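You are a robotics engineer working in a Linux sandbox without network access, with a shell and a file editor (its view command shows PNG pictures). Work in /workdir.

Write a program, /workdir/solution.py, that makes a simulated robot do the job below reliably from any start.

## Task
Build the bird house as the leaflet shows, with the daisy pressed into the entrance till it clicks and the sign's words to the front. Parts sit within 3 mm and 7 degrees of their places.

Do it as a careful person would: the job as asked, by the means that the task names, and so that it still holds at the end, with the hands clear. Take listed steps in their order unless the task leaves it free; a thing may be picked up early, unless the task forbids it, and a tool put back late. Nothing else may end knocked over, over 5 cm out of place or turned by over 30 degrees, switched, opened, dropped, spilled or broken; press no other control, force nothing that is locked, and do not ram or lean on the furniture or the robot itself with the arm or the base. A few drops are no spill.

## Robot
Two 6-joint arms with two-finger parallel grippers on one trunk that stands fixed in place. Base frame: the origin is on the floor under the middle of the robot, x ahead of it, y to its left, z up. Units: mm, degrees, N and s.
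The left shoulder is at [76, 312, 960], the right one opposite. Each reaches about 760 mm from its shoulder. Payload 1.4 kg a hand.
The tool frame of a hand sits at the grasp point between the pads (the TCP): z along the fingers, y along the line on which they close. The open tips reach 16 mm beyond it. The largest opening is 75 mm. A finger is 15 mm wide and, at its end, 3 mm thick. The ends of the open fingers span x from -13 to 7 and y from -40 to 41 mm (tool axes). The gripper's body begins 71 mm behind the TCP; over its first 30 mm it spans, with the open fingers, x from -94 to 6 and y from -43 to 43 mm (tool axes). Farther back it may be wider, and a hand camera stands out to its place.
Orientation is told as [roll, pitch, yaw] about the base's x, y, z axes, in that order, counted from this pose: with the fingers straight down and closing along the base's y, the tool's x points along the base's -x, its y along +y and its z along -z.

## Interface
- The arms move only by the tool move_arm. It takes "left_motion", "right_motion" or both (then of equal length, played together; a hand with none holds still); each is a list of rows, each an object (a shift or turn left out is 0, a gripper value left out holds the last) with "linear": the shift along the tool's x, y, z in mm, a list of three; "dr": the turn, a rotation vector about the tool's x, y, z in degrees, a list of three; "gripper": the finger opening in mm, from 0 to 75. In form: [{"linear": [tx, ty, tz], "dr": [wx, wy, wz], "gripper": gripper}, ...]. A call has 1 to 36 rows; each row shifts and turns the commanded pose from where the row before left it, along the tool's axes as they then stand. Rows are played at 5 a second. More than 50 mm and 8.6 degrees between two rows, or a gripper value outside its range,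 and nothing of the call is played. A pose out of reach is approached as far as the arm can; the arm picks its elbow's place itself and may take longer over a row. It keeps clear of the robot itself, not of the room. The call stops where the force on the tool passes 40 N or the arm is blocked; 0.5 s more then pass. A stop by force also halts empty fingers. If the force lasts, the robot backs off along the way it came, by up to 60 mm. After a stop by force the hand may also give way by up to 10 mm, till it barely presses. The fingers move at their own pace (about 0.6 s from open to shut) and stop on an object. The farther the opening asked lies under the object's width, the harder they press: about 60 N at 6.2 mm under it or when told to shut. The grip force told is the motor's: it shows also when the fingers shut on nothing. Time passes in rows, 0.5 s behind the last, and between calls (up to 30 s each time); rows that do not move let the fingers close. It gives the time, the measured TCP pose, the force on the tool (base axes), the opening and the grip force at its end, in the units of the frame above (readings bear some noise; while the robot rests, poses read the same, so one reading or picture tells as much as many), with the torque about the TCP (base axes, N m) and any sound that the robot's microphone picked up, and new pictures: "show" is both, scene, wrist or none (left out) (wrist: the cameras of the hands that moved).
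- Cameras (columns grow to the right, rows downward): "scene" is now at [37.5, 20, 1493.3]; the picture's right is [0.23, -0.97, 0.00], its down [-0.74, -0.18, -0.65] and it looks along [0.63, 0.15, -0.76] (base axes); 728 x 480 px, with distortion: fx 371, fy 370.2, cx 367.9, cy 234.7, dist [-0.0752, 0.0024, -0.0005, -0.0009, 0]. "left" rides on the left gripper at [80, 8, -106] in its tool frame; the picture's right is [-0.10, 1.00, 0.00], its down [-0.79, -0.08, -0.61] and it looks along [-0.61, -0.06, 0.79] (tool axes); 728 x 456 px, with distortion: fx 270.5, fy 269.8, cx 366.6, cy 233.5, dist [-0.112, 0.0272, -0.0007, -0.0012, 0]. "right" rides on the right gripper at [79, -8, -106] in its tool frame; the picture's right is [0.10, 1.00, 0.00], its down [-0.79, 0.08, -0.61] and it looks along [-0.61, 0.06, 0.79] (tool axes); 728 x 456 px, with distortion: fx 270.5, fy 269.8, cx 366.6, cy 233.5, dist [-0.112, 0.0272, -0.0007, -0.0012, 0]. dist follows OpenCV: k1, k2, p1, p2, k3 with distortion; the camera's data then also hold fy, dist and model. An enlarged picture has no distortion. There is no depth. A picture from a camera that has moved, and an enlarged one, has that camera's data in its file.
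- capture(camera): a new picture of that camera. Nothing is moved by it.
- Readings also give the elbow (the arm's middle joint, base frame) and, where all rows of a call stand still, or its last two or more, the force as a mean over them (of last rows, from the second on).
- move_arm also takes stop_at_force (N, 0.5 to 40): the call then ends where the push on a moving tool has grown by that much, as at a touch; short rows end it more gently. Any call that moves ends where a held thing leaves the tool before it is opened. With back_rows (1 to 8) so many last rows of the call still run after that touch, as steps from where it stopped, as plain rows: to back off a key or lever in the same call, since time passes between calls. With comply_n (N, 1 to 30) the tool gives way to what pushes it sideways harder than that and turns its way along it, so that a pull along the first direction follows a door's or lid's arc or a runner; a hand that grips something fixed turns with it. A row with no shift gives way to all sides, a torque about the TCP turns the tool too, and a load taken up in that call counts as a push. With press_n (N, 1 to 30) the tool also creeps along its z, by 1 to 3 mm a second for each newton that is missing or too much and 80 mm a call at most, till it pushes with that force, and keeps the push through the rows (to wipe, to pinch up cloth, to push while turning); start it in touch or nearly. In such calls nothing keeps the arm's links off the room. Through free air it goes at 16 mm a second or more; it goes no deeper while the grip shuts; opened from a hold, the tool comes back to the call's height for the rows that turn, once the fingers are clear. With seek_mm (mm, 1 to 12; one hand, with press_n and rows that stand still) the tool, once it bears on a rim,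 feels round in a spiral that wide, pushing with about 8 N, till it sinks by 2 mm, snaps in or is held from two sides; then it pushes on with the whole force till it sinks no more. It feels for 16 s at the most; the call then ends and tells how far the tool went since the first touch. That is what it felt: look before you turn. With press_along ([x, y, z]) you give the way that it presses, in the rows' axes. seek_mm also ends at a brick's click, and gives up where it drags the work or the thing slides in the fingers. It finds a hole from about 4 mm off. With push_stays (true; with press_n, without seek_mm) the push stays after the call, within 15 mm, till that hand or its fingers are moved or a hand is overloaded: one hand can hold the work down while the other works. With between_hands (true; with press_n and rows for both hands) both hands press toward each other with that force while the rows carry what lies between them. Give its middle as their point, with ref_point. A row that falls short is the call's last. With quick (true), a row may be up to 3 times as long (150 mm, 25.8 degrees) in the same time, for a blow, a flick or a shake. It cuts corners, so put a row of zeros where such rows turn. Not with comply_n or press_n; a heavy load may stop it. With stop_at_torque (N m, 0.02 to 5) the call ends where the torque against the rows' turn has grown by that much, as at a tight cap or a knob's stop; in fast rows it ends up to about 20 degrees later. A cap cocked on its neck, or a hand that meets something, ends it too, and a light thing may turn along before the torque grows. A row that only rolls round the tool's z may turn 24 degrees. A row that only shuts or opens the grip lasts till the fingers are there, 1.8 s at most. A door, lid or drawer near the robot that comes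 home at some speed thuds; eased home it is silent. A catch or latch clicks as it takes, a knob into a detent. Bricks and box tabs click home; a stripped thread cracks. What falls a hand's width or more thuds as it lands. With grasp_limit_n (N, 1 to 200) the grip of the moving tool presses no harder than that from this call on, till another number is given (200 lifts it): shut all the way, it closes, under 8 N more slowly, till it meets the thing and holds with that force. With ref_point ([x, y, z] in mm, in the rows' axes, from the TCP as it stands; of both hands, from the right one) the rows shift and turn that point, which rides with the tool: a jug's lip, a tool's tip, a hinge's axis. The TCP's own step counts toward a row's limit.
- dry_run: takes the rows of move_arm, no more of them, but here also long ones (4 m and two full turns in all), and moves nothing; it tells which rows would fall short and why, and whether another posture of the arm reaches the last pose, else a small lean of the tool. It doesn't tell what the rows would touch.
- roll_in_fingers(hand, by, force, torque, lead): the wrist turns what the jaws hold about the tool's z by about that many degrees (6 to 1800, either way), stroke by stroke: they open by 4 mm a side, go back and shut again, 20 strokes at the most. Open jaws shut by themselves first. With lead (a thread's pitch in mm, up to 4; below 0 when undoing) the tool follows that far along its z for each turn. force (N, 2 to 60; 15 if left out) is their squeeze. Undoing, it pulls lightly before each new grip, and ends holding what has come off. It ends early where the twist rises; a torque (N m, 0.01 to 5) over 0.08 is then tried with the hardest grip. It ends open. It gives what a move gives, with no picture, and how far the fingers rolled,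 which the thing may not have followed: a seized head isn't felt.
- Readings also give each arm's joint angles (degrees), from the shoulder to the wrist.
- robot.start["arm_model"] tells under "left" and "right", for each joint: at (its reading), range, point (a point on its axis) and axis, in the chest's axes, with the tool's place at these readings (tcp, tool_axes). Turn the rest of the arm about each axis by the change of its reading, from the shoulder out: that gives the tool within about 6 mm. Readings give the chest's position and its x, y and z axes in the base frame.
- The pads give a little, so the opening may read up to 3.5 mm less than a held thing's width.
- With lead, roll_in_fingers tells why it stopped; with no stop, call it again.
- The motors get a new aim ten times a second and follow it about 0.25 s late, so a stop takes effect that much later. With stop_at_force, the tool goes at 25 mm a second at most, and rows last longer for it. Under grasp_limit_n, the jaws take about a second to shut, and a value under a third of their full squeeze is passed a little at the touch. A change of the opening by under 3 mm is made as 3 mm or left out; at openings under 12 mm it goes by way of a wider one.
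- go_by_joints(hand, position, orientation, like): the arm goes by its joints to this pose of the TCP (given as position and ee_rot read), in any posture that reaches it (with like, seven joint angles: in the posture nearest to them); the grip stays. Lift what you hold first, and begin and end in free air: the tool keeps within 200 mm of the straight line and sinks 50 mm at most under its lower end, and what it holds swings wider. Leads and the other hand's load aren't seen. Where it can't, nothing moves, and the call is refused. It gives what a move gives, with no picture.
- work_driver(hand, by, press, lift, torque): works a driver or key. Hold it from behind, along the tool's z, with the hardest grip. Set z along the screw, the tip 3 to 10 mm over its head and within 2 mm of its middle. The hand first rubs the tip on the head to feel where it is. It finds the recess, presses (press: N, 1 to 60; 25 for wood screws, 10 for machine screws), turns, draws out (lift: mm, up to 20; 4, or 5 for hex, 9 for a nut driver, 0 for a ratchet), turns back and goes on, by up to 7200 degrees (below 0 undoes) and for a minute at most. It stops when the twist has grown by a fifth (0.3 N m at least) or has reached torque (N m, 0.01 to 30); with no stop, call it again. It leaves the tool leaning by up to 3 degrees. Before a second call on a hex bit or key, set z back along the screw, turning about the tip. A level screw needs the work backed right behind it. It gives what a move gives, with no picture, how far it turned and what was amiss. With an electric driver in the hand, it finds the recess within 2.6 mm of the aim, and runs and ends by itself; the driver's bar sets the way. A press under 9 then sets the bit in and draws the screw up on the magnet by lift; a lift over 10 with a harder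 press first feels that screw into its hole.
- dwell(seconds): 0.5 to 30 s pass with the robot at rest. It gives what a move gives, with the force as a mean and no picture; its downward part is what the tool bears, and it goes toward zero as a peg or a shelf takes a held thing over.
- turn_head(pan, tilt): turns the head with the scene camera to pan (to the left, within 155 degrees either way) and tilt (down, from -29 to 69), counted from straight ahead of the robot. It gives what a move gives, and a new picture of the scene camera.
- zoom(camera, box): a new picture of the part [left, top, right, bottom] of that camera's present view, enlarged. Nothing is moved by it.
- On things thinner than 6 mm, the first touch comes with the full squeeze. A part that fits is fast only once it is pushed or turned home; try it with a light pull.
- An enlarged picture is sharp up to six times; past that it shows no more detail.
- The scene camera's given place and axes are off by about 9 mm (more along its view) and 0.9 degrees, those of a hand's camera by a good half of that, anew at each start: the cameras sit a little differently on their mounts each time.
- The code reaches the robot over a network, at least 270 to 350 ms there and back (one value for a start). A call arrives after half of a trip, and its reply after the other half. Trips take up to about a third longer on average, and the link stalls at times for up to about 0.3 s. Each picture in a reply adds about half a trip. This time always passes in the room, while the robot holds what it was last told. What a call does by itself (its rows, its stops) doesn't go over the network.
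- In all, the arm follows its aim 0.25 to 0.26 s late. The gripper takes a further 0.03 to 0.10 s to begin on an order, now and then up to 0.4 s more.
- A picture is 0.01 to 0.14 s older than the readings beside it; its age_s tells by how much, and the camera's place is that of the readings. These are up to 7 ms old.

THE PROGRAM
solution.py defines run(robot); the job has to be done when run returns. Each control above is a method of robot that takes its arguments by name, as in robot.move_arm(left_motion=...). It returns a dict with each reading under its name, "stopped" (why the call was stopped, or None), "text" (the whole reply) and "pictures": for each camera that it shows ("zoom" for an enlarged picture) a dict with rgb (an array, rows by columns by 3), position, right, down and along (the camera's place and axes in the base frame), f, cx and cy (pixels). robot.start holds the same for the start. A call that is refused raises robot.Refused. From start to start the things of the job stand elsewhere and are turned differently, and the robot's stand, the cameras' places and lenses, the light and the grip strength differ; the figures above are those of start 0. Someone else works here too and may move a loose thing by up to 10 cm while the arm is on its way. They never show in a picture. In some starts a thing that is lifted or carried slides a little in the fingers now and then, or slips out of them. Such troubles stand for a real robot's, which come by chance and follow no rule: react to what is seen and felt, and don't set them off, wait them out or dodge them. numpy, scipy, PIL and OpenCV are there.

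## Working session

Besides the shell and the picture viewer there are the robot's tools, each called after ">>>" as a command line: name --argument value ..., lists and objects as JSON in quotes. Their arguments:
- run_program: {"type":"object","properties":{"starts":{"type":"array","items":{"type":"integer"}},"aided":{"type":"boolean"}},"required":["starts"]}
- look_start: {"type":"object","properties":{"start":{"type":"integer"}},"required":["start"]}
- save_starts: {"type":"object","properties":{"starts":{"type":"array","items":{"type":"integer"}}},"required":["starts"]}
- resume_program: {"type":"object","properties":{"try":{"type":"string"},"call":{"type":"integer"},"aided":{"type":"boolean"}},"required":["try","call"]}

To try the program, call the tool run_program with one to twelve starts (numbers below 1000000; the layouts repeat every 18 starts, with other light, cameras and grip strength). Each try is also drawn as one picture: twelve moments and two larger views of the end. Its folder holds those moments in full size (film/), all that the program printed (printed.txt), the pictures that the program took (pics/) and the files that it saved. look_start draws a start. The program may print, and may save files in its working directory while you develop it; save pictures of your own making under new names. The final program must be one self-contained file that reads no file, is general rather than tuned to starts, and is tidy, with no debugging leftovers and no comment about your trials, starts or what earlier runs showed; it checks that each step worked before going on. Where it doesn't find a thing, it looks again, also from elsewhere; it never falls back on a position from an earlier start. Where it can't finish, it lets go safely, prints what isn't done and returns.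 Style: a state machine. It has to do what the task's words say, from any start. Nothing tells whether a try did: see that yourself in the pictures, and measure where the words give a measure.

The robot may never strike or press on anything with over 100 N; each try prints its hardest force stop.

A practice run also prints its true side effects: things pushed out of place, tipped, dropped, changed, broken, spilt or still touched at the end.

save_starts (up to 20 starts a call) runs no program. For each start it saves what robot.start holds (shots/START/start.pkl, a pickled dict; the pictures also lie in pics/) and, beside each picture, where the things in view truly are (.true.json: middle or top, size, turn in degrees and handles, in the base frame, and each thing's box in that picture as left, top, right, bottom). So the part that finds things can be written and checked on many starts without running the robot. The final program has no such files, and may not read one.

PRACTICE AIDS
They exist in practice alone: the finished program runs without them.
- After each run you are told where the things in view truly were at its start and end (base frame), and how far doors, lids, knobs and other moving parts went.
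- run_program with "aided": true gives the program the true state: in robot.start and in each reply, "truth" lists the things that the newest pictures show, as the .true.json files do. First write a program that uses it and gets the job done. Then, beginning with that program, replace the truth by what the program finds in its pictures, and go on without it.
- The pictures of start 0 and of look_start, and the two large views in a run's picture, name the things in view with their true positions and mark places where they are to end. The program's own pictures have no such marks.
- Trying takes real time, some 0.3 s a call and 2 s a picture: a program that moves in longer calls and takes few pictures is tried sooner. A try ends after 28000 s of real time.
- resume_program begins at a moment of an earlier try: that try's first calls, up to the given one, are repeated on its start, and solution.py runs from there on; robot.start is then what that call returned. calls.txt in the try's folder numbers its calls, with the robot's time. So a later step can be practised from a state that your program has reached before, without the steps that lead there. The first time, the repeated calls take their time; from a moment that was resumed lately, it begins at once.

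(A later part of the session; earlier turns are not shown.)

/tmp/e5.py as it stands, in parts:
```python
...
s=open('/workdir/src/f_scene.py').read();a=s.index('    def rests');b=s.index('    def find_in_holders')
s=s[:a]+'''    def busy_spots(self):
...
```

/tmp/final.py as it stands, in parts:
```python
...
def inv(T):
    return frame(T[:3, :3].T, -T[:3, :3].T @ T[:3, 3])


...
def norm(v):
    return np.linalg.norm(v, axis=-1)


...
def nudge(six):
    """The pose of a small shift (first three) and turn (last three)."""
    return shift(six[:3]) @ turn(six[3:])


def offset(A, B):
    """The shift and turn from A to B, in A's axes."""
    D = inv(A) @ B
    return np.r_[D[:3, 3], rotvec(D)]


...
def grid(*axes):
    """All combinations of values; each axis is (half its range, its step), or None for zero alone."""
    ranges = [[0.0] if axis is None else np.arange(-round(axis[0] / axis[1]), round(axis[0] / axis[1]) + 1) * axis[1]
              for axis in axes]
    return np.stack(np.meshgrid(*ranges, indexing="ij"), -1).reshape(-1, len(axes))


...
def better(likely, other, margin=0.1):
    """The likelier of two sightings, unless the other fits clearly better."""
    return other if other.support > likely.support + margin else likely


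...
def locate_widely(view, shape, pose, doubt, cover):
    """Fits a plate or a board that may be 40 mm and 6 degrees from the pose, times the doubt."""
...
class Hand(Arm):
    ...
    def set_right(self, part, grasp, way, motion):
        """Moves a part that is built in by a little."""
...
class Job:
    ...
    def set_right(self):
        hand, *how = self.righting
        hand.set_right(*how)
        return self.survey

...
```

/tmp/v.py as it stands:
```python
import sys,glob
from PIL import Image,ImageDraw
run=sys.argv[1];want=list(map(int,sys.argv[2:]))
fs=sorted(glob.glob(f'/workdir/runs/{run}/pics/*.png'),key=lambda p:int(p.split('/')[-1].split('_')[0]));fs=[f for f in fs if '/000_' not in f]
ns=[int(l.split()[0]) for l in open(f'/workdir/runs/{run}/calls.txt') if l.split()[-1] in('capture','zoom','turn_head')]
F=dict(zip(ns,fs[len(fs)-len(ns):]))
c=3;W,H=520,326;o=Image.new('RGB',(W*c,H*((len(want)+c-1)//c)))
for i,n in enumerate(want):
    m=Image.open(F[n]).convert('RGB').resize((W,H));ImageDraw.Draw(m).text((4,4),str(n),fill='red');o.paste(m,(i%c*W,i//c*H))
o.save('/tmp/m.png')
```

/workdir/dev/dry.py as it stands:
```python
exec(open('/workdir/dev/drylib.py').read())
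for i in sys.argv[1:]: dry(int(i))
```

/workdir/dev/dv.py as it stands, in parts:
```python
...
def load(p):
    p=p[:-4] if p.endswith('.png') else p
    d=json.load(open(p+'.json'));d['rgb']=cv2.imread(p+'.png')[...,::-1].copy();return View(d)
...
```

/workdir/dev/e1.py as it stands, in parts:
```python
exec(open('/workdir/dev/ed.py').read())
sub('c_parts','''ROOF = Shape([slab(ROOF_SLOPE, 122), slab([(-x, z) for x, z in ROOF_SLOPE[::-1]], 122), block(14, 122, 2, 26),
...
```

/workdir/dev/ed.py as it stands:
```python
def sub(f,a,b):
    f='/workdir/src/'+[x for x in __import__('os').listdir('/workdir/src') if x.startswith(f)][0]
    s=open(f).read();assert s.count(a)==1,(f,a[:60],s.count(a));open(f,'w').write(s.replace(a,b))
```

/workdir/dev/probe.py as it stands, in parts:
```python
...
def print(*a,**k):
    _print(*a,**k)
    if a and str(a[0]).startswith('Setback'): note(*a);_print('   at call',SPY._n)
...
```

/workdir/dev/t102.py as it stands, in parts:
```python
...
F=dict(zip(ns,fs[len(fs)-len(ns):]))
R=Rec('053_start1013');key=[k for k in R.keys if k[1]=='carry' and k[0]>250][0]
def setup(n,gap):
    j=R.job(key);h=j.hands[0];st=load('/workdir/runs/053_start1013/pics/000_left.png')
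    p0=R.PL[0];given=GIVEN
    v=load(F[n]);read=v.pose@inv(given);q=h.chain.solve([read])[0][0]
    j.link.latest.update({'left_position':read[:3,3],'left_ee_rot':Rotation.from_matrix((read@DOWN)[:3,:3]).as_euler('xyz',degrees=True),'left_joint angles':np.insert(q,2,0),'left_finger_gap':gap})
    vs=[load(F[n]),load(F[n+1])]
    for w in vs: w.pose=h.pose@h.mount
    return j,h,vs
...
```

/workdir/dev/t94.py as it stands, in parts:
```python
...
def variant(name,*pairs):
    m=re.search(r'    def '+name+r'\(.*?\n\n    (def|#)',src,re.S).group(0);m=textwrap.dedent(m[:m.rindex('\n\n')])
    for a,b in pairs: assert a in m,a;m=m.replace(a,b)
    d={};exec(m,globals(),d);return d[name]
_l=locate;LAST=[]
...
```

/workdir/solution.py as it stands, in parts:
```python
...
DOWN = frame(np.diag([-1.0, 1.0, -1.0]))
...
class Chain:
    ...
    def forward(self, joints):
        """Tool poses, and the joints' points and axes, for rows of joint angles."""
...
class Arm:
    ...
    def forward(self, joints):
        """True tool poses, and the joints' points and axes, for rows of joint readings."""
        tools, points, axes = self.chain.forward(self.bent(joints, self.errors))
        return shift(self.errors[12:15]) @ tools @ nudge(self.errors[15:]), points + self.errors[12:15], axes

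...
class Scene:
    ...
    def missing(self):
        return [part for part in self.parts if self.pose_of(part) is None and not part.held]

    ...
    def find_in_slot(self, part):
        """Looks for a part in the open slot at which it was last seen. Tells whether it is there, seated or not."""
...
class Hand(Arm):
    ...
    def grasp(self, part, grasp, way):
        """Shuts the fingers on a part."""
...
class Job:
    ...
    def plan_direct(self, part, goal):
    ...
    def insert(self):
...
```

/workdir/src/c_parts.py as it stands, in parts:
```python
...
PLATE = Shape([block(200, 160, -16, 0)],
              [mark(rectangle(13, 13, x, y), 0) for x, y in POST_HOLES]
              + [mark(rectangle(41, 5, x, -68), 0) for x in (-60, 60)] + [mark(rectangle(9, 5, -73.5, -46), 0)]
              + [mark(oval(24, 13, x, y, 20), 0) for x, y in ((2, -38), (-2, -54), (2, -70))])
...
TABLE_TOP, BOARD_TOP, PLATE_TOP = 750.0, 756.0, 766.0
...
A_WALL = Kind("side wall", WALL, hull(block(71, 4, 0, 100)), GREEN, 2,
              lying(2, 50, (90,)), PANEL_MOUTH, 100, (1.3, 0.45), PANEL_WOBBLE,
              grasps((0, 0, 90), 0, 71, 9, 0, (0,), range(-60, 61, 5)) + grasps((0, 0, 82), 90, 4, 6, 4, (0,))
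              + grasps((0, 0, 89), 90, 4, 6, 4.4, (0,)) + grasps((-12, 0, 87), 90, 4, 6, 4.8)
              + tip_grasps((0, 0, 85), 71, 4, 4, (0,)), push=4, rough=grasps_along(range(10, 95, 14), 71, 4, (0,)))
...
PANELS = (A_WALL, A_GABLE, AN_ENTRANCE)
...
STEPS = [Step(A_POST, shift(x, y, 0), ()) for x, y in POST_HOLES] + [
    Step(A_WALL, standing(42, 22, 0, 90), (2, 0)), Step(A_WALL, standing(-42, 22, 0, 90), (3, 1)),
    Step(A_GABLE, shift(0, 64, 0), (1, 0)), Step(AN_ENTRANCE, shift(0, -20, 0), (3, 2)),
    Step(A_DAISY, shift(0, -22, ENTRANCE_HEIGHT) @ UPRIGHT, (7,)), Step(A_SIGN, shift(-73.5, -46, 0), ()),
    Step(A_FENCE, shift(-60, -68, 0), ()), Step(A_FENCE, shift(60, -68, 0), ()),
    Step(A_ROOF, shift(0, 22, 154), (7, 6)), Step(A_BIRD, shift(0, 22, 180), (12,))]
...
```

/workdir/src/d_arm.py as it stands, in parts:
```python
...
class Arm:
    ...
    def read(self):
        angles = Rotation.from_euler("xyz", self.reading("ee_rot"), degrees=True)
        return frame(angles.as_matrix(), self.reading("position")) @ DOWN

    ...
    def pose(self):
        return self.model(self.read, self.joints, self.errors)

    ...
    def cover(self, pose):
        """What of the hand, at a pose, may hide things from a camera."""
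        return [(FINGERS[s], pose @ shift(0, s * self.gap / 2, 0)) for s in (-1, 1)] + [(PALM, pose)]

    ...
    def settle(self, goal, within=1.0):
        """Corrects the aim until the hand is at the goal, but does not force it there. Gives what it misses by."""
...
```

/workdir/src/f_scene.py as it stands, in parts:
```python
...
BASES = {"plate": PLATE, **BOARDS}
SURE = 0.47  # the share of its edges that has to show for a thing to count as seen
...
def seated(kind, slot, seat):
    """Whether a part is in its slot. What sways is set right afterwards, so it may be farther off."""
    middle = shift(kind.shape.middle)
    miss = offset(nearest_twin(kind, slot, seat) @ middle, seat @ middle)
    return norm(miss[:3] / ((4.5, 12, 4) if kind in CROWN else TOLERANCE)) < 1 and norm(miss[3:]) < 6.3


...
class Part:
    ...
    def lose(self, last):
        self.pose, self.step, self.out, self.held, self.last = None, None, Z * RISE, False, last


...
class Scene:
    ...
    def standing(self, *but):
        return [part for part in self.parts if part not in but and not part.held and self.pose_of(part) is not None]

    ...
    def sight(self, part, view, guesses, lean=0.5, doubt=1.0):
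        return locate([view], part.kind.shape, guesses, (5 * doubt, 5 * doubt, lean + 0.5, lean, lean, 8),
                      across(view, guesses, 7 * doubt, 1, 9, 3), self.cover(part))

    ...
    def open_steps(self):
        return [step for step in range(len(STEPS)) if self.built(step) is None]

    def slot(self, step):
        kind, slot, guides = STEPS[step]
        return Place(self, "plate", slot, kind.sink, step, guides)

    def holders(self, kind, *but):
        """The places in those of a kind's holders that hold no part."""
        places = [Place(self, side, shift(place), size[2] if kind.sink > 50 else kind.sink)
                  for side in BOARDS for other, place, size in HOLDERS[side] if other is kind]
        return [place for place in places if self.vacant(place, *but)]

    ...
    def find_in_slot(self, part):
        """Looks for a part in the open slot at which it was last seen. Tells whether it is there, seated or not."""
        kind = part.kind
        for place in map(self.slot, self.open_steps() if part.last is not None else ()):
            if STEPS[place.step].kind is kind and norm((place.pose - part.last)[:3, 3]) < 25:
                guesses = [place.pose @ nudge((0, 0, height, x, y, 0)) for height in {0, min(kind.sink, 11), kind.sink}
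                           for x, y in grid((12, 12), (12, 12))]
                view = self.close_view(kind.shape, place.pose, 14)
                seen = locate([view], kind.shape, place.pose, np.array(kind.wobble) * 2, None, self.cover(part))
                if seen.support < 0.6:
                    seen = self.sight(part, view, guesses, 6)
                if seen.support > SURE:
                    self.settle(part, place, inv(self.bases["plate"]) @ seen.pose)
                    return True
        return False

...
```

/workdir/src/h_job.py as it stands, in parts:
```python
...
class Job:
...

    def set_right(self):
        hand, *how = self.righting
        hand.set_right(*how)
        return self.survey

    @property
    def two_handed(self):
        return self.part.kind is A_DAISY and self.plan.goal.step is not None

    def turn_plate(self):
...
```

View /tmp/m.png

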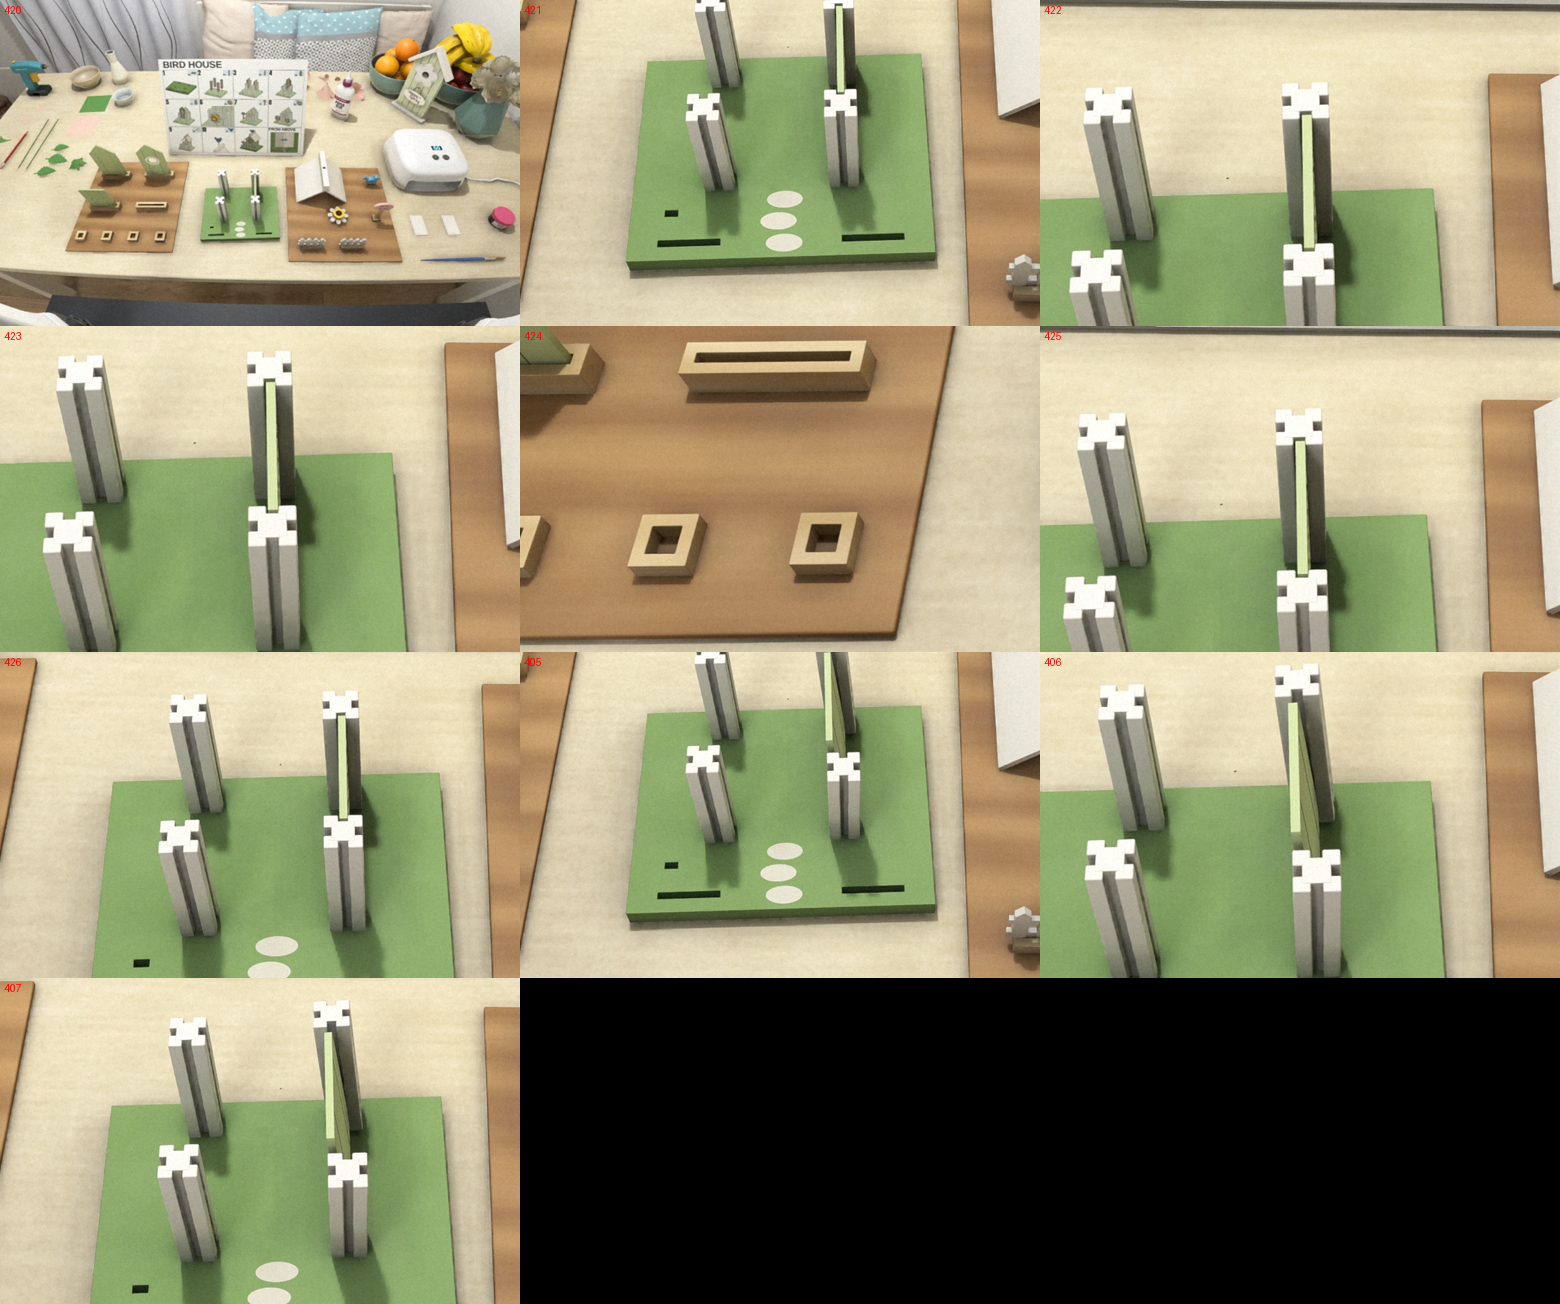

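```bash
cd /workdir && cat > dev/t103.py <<'E'
exec(open('/workdir/dev/t102.py').read().split("if __name__=='__main__':\n    j,h,vs=setup(429")[0])
j=R.job(key);sc=j.scene
def hv(n):
    v=load(F[n]);v.pose=v.pose@sc.mounting;return v
for p in sc.parts:
    if p.held: p.held=False;p.pose=None;wall=p
print([(p.kind.name,p.step) for p in sc.parts if p.step is not None],wall.kind.name)
v=hv(421);pl=locate_widely(v,PLATE,sc.bases['plate'],.5,sc.cover('plate'));print(pl.support,offset(sc.bases['plate'],pl.pose));sc.bases['plate']=pl.pose
for st in (4,5): print(st,sc.slot(st).pose[:3,3])
place=sc.slot(4);kind=A_WALL
for n in (422,423,425,426,406):
    view=hv(n)
    guesses = [place.pose @ nudge((0, 0, height, x, y, 0)) for height in {0, min(kind.sink, 11), kind.sink} for x, y in grid((12, 12), (12, 12))]
    a=_l([view], kind.shape, place.pose, np.array(kind.wobble) * 2, None, sc.cover(wall))
    a2=_l([view], kind.shape, place.pose, np.array(kind.wobble) * 2, None, sc.cover(wall),place.pose)
    b=sc.sight(wall,view,guesses,6)
    print(n,*[f'{s.support:.2f}/{s.shown:.0f} {offset(place.pose,s.pose).round(1)} {seated(kind,place.slot,inv(pl.pose)@s.pose)}' for s in (a,a2,b)],sep=' | ')
for place in sc.holders(kind):
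  print('holder',place.pose[:3,3],place.sink)
  for n in (496,497,498):
    view=hv(n)
    guesses = [place.pose @ nudge((0, 0, height, x, y, 0)) for height in {0, min(kind.sink, 11), kind.sink} for x, y in grid((12, 12), (12, 12))]
    import time;t=time.time()
    try:
      a=sc.sight(wall,view,place.pose);b=sc.sight(wall,view,guesses,6)
      print(n,*[f'{s.support:.2f}/{s.shown:.0f} {offset(place.pose,s.pose).round(1)}' for s in (a,b)],round(time.time()-t,1),sep=' | ')
    except Exception as e: print(n,e)
E
time python dev/t103.py; grep -n "WOBBLE =" src/c_parts.py; python /tmp/v.py 052_start1013 494 495 496 497 498 499 500 501 502 503 504 505
```

```text
[('post', 3), ('post', 0), ('post', 1), ('post', 2)] side wall
0.9319023981051788 [-4.66  1.71 -0.4   0.02  0.06  1.28]
4 [434.45  18.51 765.56]
5 [431.8  102.47 765.65]
422 | 0.93/19 [-0.   0.2 -0.   0.4 -0.1 -0.1] True | 0.93/19 [-0.1 -0.  -0.   0.2 -0.1 -0.1] True | 0.94/22 [-1.5 -0.4  8.   0.1 -1.6 -0.1] False
423 | 0.93/19 [ 0.1  0.2  0.   0.4 -0.2 -0.1] True | 0.93/19 [ 0.1 -0.1  0.1  0.3 -0.2 -0.1] True | 0.94/22 [-1.4 -0.2  8.   0.3 -1.8 -0.1] False
425 | 0.93/19 [-0.   0.2 -0.   0.4 -0.1 -0.1] True | 0.93/19 [-0.1 -0.   0.   0.2 -0.1 -0.1] True | 0.93/19 [-0.3  0.1  0.3  0.3 -0.1 -0.1] True
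426 | 0.93/19 [ 0.2  0.1  0.   0.3 -0.2 -0.1] True | 0.93/19 [ 0.1 -0.   0.   0.2 -0.2 -0.1] True | 0.93/19 [ 0.  -0.   0.3  0.2 -0.2 -0.1] True
406 | 0.29/22 [-0.   0.1  0.   0.3  0.1 -0.2] True | 0.34/22 [ 0.1 -0.   0.   0.2  0.2 -0.1] True | 0.92/25 [ 0.7 -0.3  2.4 -4.1  0.4  0.5] False
holder [426.67 302.25 756.  ] 20
496 | 0.22/45 [ 0.1  3.2  0.1 -0.   0.  -3.1] | 0.54/52 [-1.6 -1.  11.3  0.4 15.3 -1.5] | 0.4
497 | 0.20/45 [ 0.3  3.   0.1  0.  -0.  -2.8] | 0.54/52 [-2.2 -2.8 11.  -0.8 15.5 -1.1] | 0.4
498 | 0.23/45 [ 1.   2.9  0.1 -0.   0.  -2.8] | 0.55/52 [-1.9 -1.1 11.3  0.3 15.4 -1.4] | 0.4
143:PEG_WOBBLE, PANEL_WOBBLE = (0.5, 0.5, 0.5, 1, 1, 3), (0.8, 0.6, 0.5, 1, 0.8, 1)
real	0m5.010s
user	0m7.577s
sys	0m0.209s
```

View /tmp/m.png

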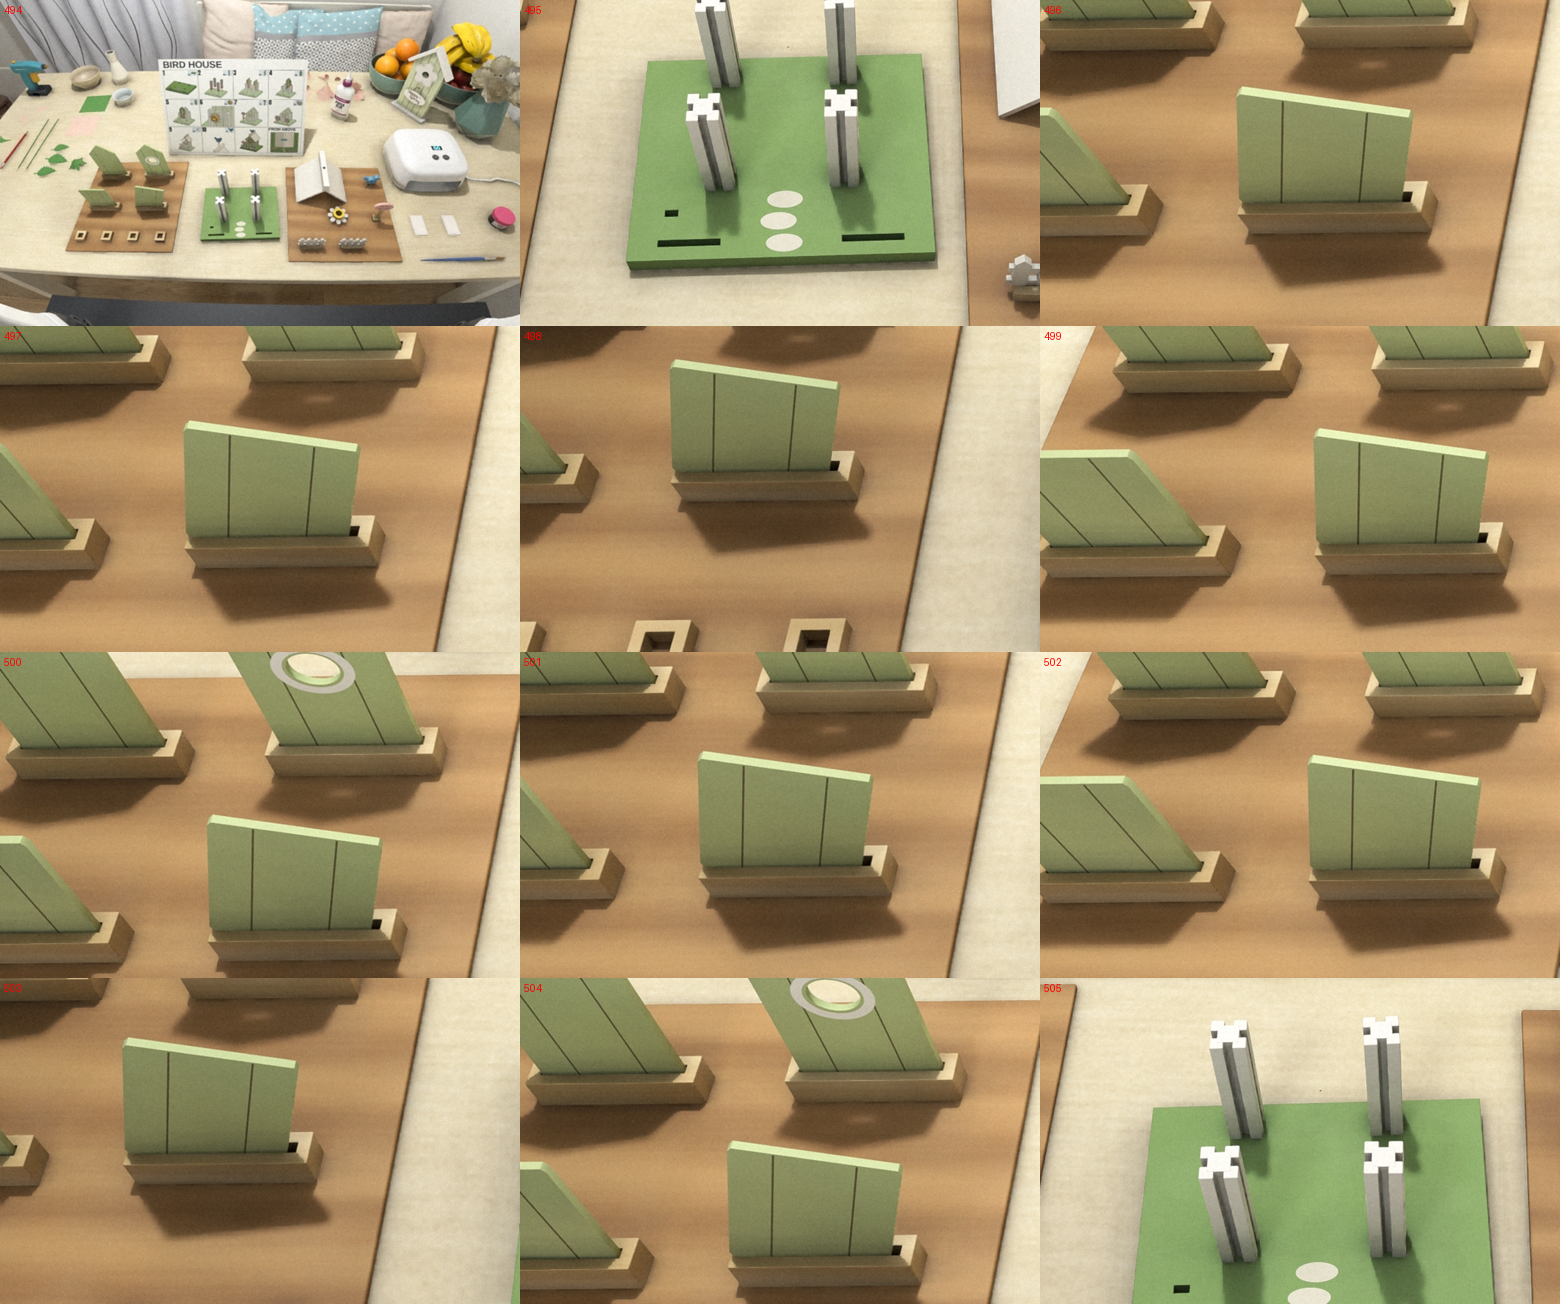

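```bash
cd /workdir && nproc && cat > dev/t104.py <<'E'
exec(open('/workdir/dev/t102.py').read().split("if __name__=='__main__':\n    j,h,vs=setup(429")[0])
import sys
j,h,vs=setup(429,18);slot=j.scene.slot(4).pose
if sys.argv[1]=='p':
  for n in (429,437,446,455,463,467,479,489):
    j,h,vs=setup(n,3);print(n,'tilt',np.degrees(np.arccos(-h.pose[2,2])).round(1),offset(slot,h.pose).round(1))
else:
  j,h,vs=setup(437,3)
  gs=[g for g in A_WALL.grasps if g.width<8 and g.tilt==40 and (h.pose@inv(g.hand))[2,2]>.97]
  g=gs[int(sys.argv[1])];f=variant('sight_held');fh=inv(g.hand);sb=0;out=[f'grasp {g.hand[:3,3].round(1)}']
  for n in (437,446,455,463,467):
    j,h,vs=setup(n,3);h.taken_by=g;h.first_hold=h.hold=fh;h.setbacks=sb;h.refuge=None if n<465 else np.eye(4);LAST.clear();t=''
    try: f(h,vs)
    except Trouble as e: t=str(e)[14:];sb+=1
    fh=h.first_hold;out.append(f"  {n} {[f'{x.support:.2f}/{x.shown:.0f}' for x in LAST]} {offset(g.hand,inv(h.hold)).round(1)} {inv(h.hold)[:3,3].round(1)} {t}")
  print('\n'.join(out))
E
for k in p 0 1 2 3; do OMP_NUM_THREADS=1 python dev/t104.py $k > /tmp/o$k 2>&1 & done; wait; cat /tmp/op /tmp/o[0-3]
```

```text
2
429 tilt 29.5 [-10.    3.1 129.2  -3.  150.5  -1.8]
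437 tilt 40.1 [ -0.1   4.5 228.1  -1.2 139.9   0.7]
446 tilt 40.1 [ -4.9   3.7 230.   -1.2 139.8   0.5]
455 tilt 27.6 [ -2.9   2.6 224.4  -2.5 152.4   0.2]
463 tilt 34.3 [  -4.1  283.5  128.4 -108.3  107.    33.1]
467 tilt 34.6 [  -2.6  285.6  121.  -108.2  106.8   33.3]
479 tilt 34.5 [  -1.8  286.9  123.9 -108.2  107.1   33.6]
489 tilt 35.9 [  -4.4  260.2  136.4 -106.8  107.5   35.9]
grasp [-3.9  0.  86.6]
  437 ['0.45/72', '0.44/74', '0.54/76', '0.57/71'] [-0.4 -0.2 -2.1 -0.4 -3.8 -0.3] [-4.9 -0.2 88.5] 
  446 ['0.47/71', '0.47/71', '0.56/69', '0.55/75'] [-0.5 -0.5 -2.1 -0.6 -3.8 -0.6] [-4.8 -0.5 88.6] 
  455 ['0.48/73', '0.52/72', '0.55/72', '0.57/81'] [-0.4 -0.4 -2.1 -0.3 -3.7 -0.8] [-4.9 -0.4 88.5] 
  463 ['0.52/70', '0.52/70', '0.52/70', '0.61/77'] [-0.6 -0.3 -2.1 -0.3 -3.8 -0.8] [-4.8 -0.3 88.6] 
  467 ['0.51/70', '0.52/70'] [-0.4 -0.3 -2.  -0.3 -3.9 -0.8] [-4.8 -0.3 88.4] 
grasp [-3.9  0.  93.6]
  437 ['0.54/76', '0.54/75', '0.54/75', '0.56/72'] [ 0.8  0.1  0.1 -0.1  0.2  0.1] [-4.4  0.1 93. ] 
  446 ['0.41/76', '0.41/76', '0.57/75', '0.54/72'] [-7.5  0.7 -4.8  0.3 10.5  0.2] [ -1.2   0.7 102.1] has slid in the fingers
  455 ['0.54/78', '0.55/79', '0.58/84', '0.61/89'] [-17.8   0.9 -11.    0.3  16.6   0.2] [  2.7   0.9 113.4] has slid in the fingers
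  463 ['0.69/83', '0.68/83', '0.62/83', '0.69/84'] [-17.9   1.  -10.9   0.3  16.7   0.1] [  2.8   1.  113.5] 
  467 ['0.64/69', '0.63/69'] [-17.8   0.9 -10.9   0.3  16.6   0.2] [  2.7   0.9 113.4] 
grasp [-15.9   0.   91.6]
  437 ['0.54/70', '0.54/69', '0.57/68', '0.55/73'] [ 0.2  0.   0.  -0.3  0.1 -0.4] [-16.    0.   91.4] 
  446 ['0.44/70', '0.47/70', '0.52/75', '0.56/72'] [0. 0. 0. 0. 0. 0.] [-15.9   0.   91.6] is not to be seen in the fingers
  455 ['0.43/72', '0.44/73', '0.47/69', '0.54/78'] [ -5.1  -0.1 -10.7  -0.3  -2.5  -0.4] [-18.9  -0.1 103.1] has slid in the fingers
  463 ['0.49/75', '0.59/74', '0.52/57', '0.60/75'] [ -3.9  -0.1 -10.5  -0.5  -2.3  -0.8] [-19.7  -0.1 102.2] 
  467 ['0.49/76', '0.58/74'] [ -3.9  -0.1 -10.6  -0.5  -2.3  -0.7] [-19.7  -0.1 102.2] 
grasp [-8.1 -0.  91.6]
  437 ['0.43/79', '0.42/79', '0.80/75', '0.80/75'] [-0.1  0.3  0.4  0.1 10.2  0. ] [-8.4 -0.3 91.4] has slid in the fingers
  446 ['0.50/75', '0.51/75', '0.73/77', '0.77/78'] [-3.7  0.2 -1.3  0.  16.1 -0. ] [-10.1  -0.2  95. ] 
  455 ['0.71/80', '0.72/80', '0.78/88', '0.80/88'] [-9.7  0.1 -5.1  0.  19.7 -0. ] [-12.3  -0.1 101.8] has slid in the fingers
  463 ['0.88/83', '0.88/83'] [-9.8  0.1 -5.1  0.1 19.7 -0. ] [-12.4  -0.1 101.8] 
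  467 ['0.88/83', '0.88/83'] [-9.7  0.1 -5.1  0.1 19.7 -0. ] [-12.3  -0.1 101.7] 
```

```bash
cd /workdir && cat > dev/t105.py <<'E'
exec(open('/workdir/dev/t103.py').read().split("for n in (422")[0])
import time
v=hv(494)
b=locate_widely(v,BASES['left'],sc.bases['left'],.3,sc.cover('left'));print('board',b.support,offset(sc.bases['left'],b.pose).round(1))
for place in sc.holders(kind):
  for n in (496,497,500,503):
    view=hv(n);out=[]
    for G,H in ((grid((12,12),(12,12)),(0,11,20)),(grid((12,12),(24,12)),(0,11,20)),(grid((12,12),(18,9)),(0,11,20)),(grid((12,12),(24,6)),(0,11,20))):
      guesses = [place.pose @ nudge((0, 0, height, x, y, 0)) for height in H for x, y in G]
      t=time.time();s=sc.sight(wall,view,guesses,6);s2=sc.sight(wall,view,s.pose,6)
      out.append(f'{s.support:.2f} {offset(place.pose,s.pose).round(0)} {s2.support:.2f} {offset(place.pose,s2.pose).round(0)} {time.time()-t:.1f}')
    print(n,*out,sep='\n    ')
  view=hv(424)
  s=sc.sight(wall,view,guesses,6);print('empty',s.support,s.shown)
E
python dev/t105.py
```

```text
[('post', 3), ('post', 0), ('post', 1), ('post', 2)] side wall
0.9319023981051788 [-4.66  1.71 -0.4   0.02  0.06  1.28]
4 [434.45  18.51 765.56]
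5 [431.8  102.47 765.65]
board 0.7611662005963078 [ 1.9 -1.6  3.7  0.  -0.5 -0.1]
496
    0.54 [-2. -1. 11.  0. 15. -1.] 0.95 [-7. -1. 12. -0. 18.  0.] 0.5
    0.54 [-2. -1. 11.  0. 15. -1.] 0.95 [-7. -1. 12. -0. 18.  0.] 0.6
    0.94 [-7. -2. 12. -0. 18.  0.] 0.95 [-7. -1. 11. -0. 18.  0.] 0.6
    0.94 [-7. -2. 12. -0. 18.  0.] 0.95 [-7. -1. 11. -0. 18.  0.] 1.0
497
    0.54 [-2. -3. 11. -1. 15. -1.] 0.94 [-7. -1. 12. -0. 18.  0.] 0.5
    0.54 [-2. -3. 11. -1. 15. -1.] 0.94 [-7. -1. 12. -0. 18.  0.] 0.6
    0.93 [-7. -2. 12. -0. 18.  0.] 0.94 [-7. -1. 11. -0. 18.  0.] 0.7
    0.93 [-7. -2. 12. -0. 18.  0.] 0.94 [-7. -1. 11. -0. 18.  0.] 1.0
500
    0.60 [-5. -2. 11. -0. 17. -0.] 0.94 [-7. -1. 11. -0. 18.  0.] 0.5
    0.60 [-5. -2. 11. -0. 17. -0.] 0.94 [-7. -1. 11. -0. 18.  0.] 0.6
    0.95 [-7. -2. 12. -0. 18.  0.] 0.94 [-7. -1. 11. -0. 18.  0.] 0.7
    0.95 [-7. -2. 12. -0. 18.  0.] 0.94 [-7. -1. 11. -0. 18.  0.] 1.1
503
    0.56 [-2. -3. 11. -1. 16. -1.] 0.95 [-7. -1. 12. -0. 18.  0.] 0.5
    0.56 [-2. -3. 11. -1. 16. -1.] 0.95 [-7. -1. 12. -0. 18.  0.] 0.6
    0.95 [-7. -2. 12. -0. 18.  0.] 0.95 [-7. -1. 11. -0. 18.  0.] 0.7
    0.95 [-7. -2. 12. -0. 18.  0.] 0.95 [-7. -1. 11. -0. 18.  0.] 1.0
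empty 0.20305737655612646 8.508745894163855
```

```bash
cd /workdir && python - <<'E'
exec(open('/workdir/dev/ed.py').read())
sub('f_scene','''        """Looks for a part in the open slot at which it was last seen. Tells whether it is there, seated or not."""
        kind = part.kind
        for place in map(self.slot, self.open_steps() if part.last is not None else ()):
            if STEPS[place.step].kind is kind and norm((place.pose - part.last)[:3, 3]) < 25:
''','''        """Looks for a part in the slot at which it was last seen. Tells whether it is there, seated or not."""
        kind = part.kind
        places = [self.slot(step) for step in self.open_steps() if STEPS[step].kind is kind]
        for place in places + (self.holders(kind) if kind in PANELS else []):
            if part.last is not None and norm((place.pose - part.last)[:3, 3]) < 25:
''')
sub('f_scene','''                    seen = self.sight(part, view, guesses, 6)
                if seen.support > SURE:
                    self.settle(part, place, inv(self.bases["plate"]) @ seen.pose)
''','''                    seen = self.sight(part, view, guesses, 6)
                    seen = better(seen, self.sight(part, view, seen.pose, 6), 0.2)
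                if seen.support > SURE:
                    self.settle(part, place, inv(self.bases[place.base]) @ seen.pose)
''')
sub('h_job','''    def set_right(self):
        hand, *how = self.righting
        hand.set_right(*how)
        return self.survey
''','''    def set_right(self):
        """A panel that has leaned with a post may sit right afterwards, so it is looked for anew."""
        hand, *how = self.righting
        hand.set_right(*how)
        for part in self.scene.standing():
            if part.step is None and part.kind in PANELS and abs(part.pose[2, 3] - PLATE_TOP) < 6:
                part.lose(part.pose)
        return self.survey
''')
E
grep -n "PLATE_TOP\b.*=\|BOARD_TOP.*=" src/*.py | head; sed -n 208,225p src/c_parts.py
```

```text
src/c_parts.py:52:TABLE_TOP, BOARD_TOP, PLATE_TOP = 750.0, 756.0, 766.0
    Step(A_ROOF, shift(0, 22, 154), (7, 6)), Step(A_BIRD, shift(0, 22, 180), (12,))]
ROOF_STEP = 12

# The holders on the two boards: the part that each carries, its place, its hole's width and depth, and its height.
HOLDERS = {"left": [(A_POST, (x, -110, 12), (13, 13, 12)) for x in (105, 35, -35, -105)]
           + [(A_WALL, (x, -20, 0), (73, 5, 20)) for x in (65, -65)]
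           + [(A_GABLE, (-65, 90, 0), (73, 5, 20)), (AN_ENTRANCE, (65, 90, 0), (73, 5, 20))],
           "right": [(A_SIGN, (95, -30, 12), (9, 5, 12)), (A_BIRD, (100, 85, 12), (6.4, 6.4, 12))]
           + [(A_FENCE, (x, -110, 12), (41, 5, 12)) for x in (-85, 15)]}


def holder(place, size):
    (x, y, _), (w, d, h) = place, size
    return Shape([block(w + 12, d + 12, 0, h, x, y)],
                 [mark(rectangle(w, d, x, y), h), mark(rectangle(w + 12.2, d + 12.2, x, y), 0.1)], 1.5)


def board(holders):
```

```bash
cd /workdir && python - <<'E'
exec(open('/workdir/dev/ed.py').read())
sub('f_scene','''                if seen.support > SURE:
                    self.settle(part, place, inv(self.bases[place.base]) @ seen.pose)
''','''                if seen.support > (0.7 if place.step is None else SURE):
                    self.settle(part, place, inv(self.bases[place.base]) @ seen.pose)
''')
E
cat dev/dv.py | head -8; cat dry.sh
cat > dev/t106.py <<'E'
exec(open('/workdir/dev/t103.py').read().split("for n in (422")[0])
import time
for h in j.hands:
    h.part=None;T=h.chain.forward(h.parking)[0][0]
    j.link.latest.update({f'{h.name}_position':T[:3,3],f'{h.name}_ee_rot':Rotation.from_matrix((T@DOWN)[:3,:3]).as_euler('xyz',degrees=True),f'{h.name}_joint angles':np.insert(h.parking[0],2,0),f'{h.name}_finger_gap':75})
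hold=sc.holders(A_WALL)[0]
for n,last in ((496,hold.pose),(424,hold.pose),(425,sc.slot(4).pose),(406,sc.slot(4).pose)):
    wall.lose(last);sc.close_view=lambda *a:hv(n)
    r=sc.find_in_slot(wall);print(n,r,wall.step,None if wall.pose is None else offset(last,wall.pose).round(1),wall.out.round(0))
    if n==496:
        for st in (4,5):
            t=time.time();p=j.plan_direct(wall,sc.slot(st));print('  plan',st,p and (p.arm.name,p.grasp.width,p.grasp.tilt,round(p.cost,1)),round(time.time()-t,1))
    if n==406:
        class H:
            def set_right(s,*a): pass
        j.righting=(H(),);j.set_right();print('after righting',wall.pose,[p.kind.name for p in sc.missing()])
        sc.close_view=lambda *a:hv(425);print(sc.find_in_slot(wall),wall.step)
E
python dev/t106.py; cat src/*.py > solution.py; awk 'length>120' solution.py; python -m pyflakes solution.py; python -c "import ast;ast.parse(open('/workdir/solution.py').read())"; grep -c "0.7 if place.step" solution.py
```

```text
import sys,glob,json,pickle,time
for f in sorted(glob.glob('/workdir/src/*.py')):
    exec(compile(open(f).read(),f,'exec'))
np.set_printoptions(precision=2,suppress=True,linewidth=170)
def load(p):
    p=p[:-4] if p.endswith('.png') else p
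    d=json.load(open(p+'.json'));d['rgb']=cv2.imread(p+'.png')[...,::-1].copy();return View(d)
def draw(view,things,cover=(),s=1,im=None,color=(0,0,255)):
cd /workdir; export OMP_NUM_THREADS=1
a=();b=();n=0;for i in "$@"; do if ((n++%2)); then a+=($i); else b+=($i); fi; done
python dev/dry.py ${a[@]} > /tmp/a0 2>&1 & python dev/dry.py ${b[@]} > /tmp/a1 2>&1; wait; cat /tmp/a0 /tmp/a1
[('post', 3), ('post', 0), ('post', 1), ('post', 2)] side wall
0.9319023981051788 [-4.66  1.71 -0.4   0.02  0.06  1.28]
4 [434.45  18.51 765.56]
5 [431.8  102.47 765.65]
496 True None [-7.  -1.5 11.7 -0.  18.4  0.4] [ 0.  0. 38.]
  plan 4 ('left', 71, 40, np.float64(2.7)) 0.4
  plan 5 ('left', 71, 40, np.float64(2.7)) 0.3
424 False None None [ 0.  0. 35.]
425 True 4 [-0.   0.2 -0.   0.4 -0.1 -0.1] [ -0.  -0. 118.]
406 True None [ 0.7 -0.3  2.4 -4.1  0.4  0.5] [ -0.  -0. 118.]
after righting None ['side wall']
True 4
1
python3.13: No module named pyflakes
```

```bash
cd /workdir && cp -r src bak/src_054 && cat src/*.py | diff - solution.py && echo built
```

```text
built
```

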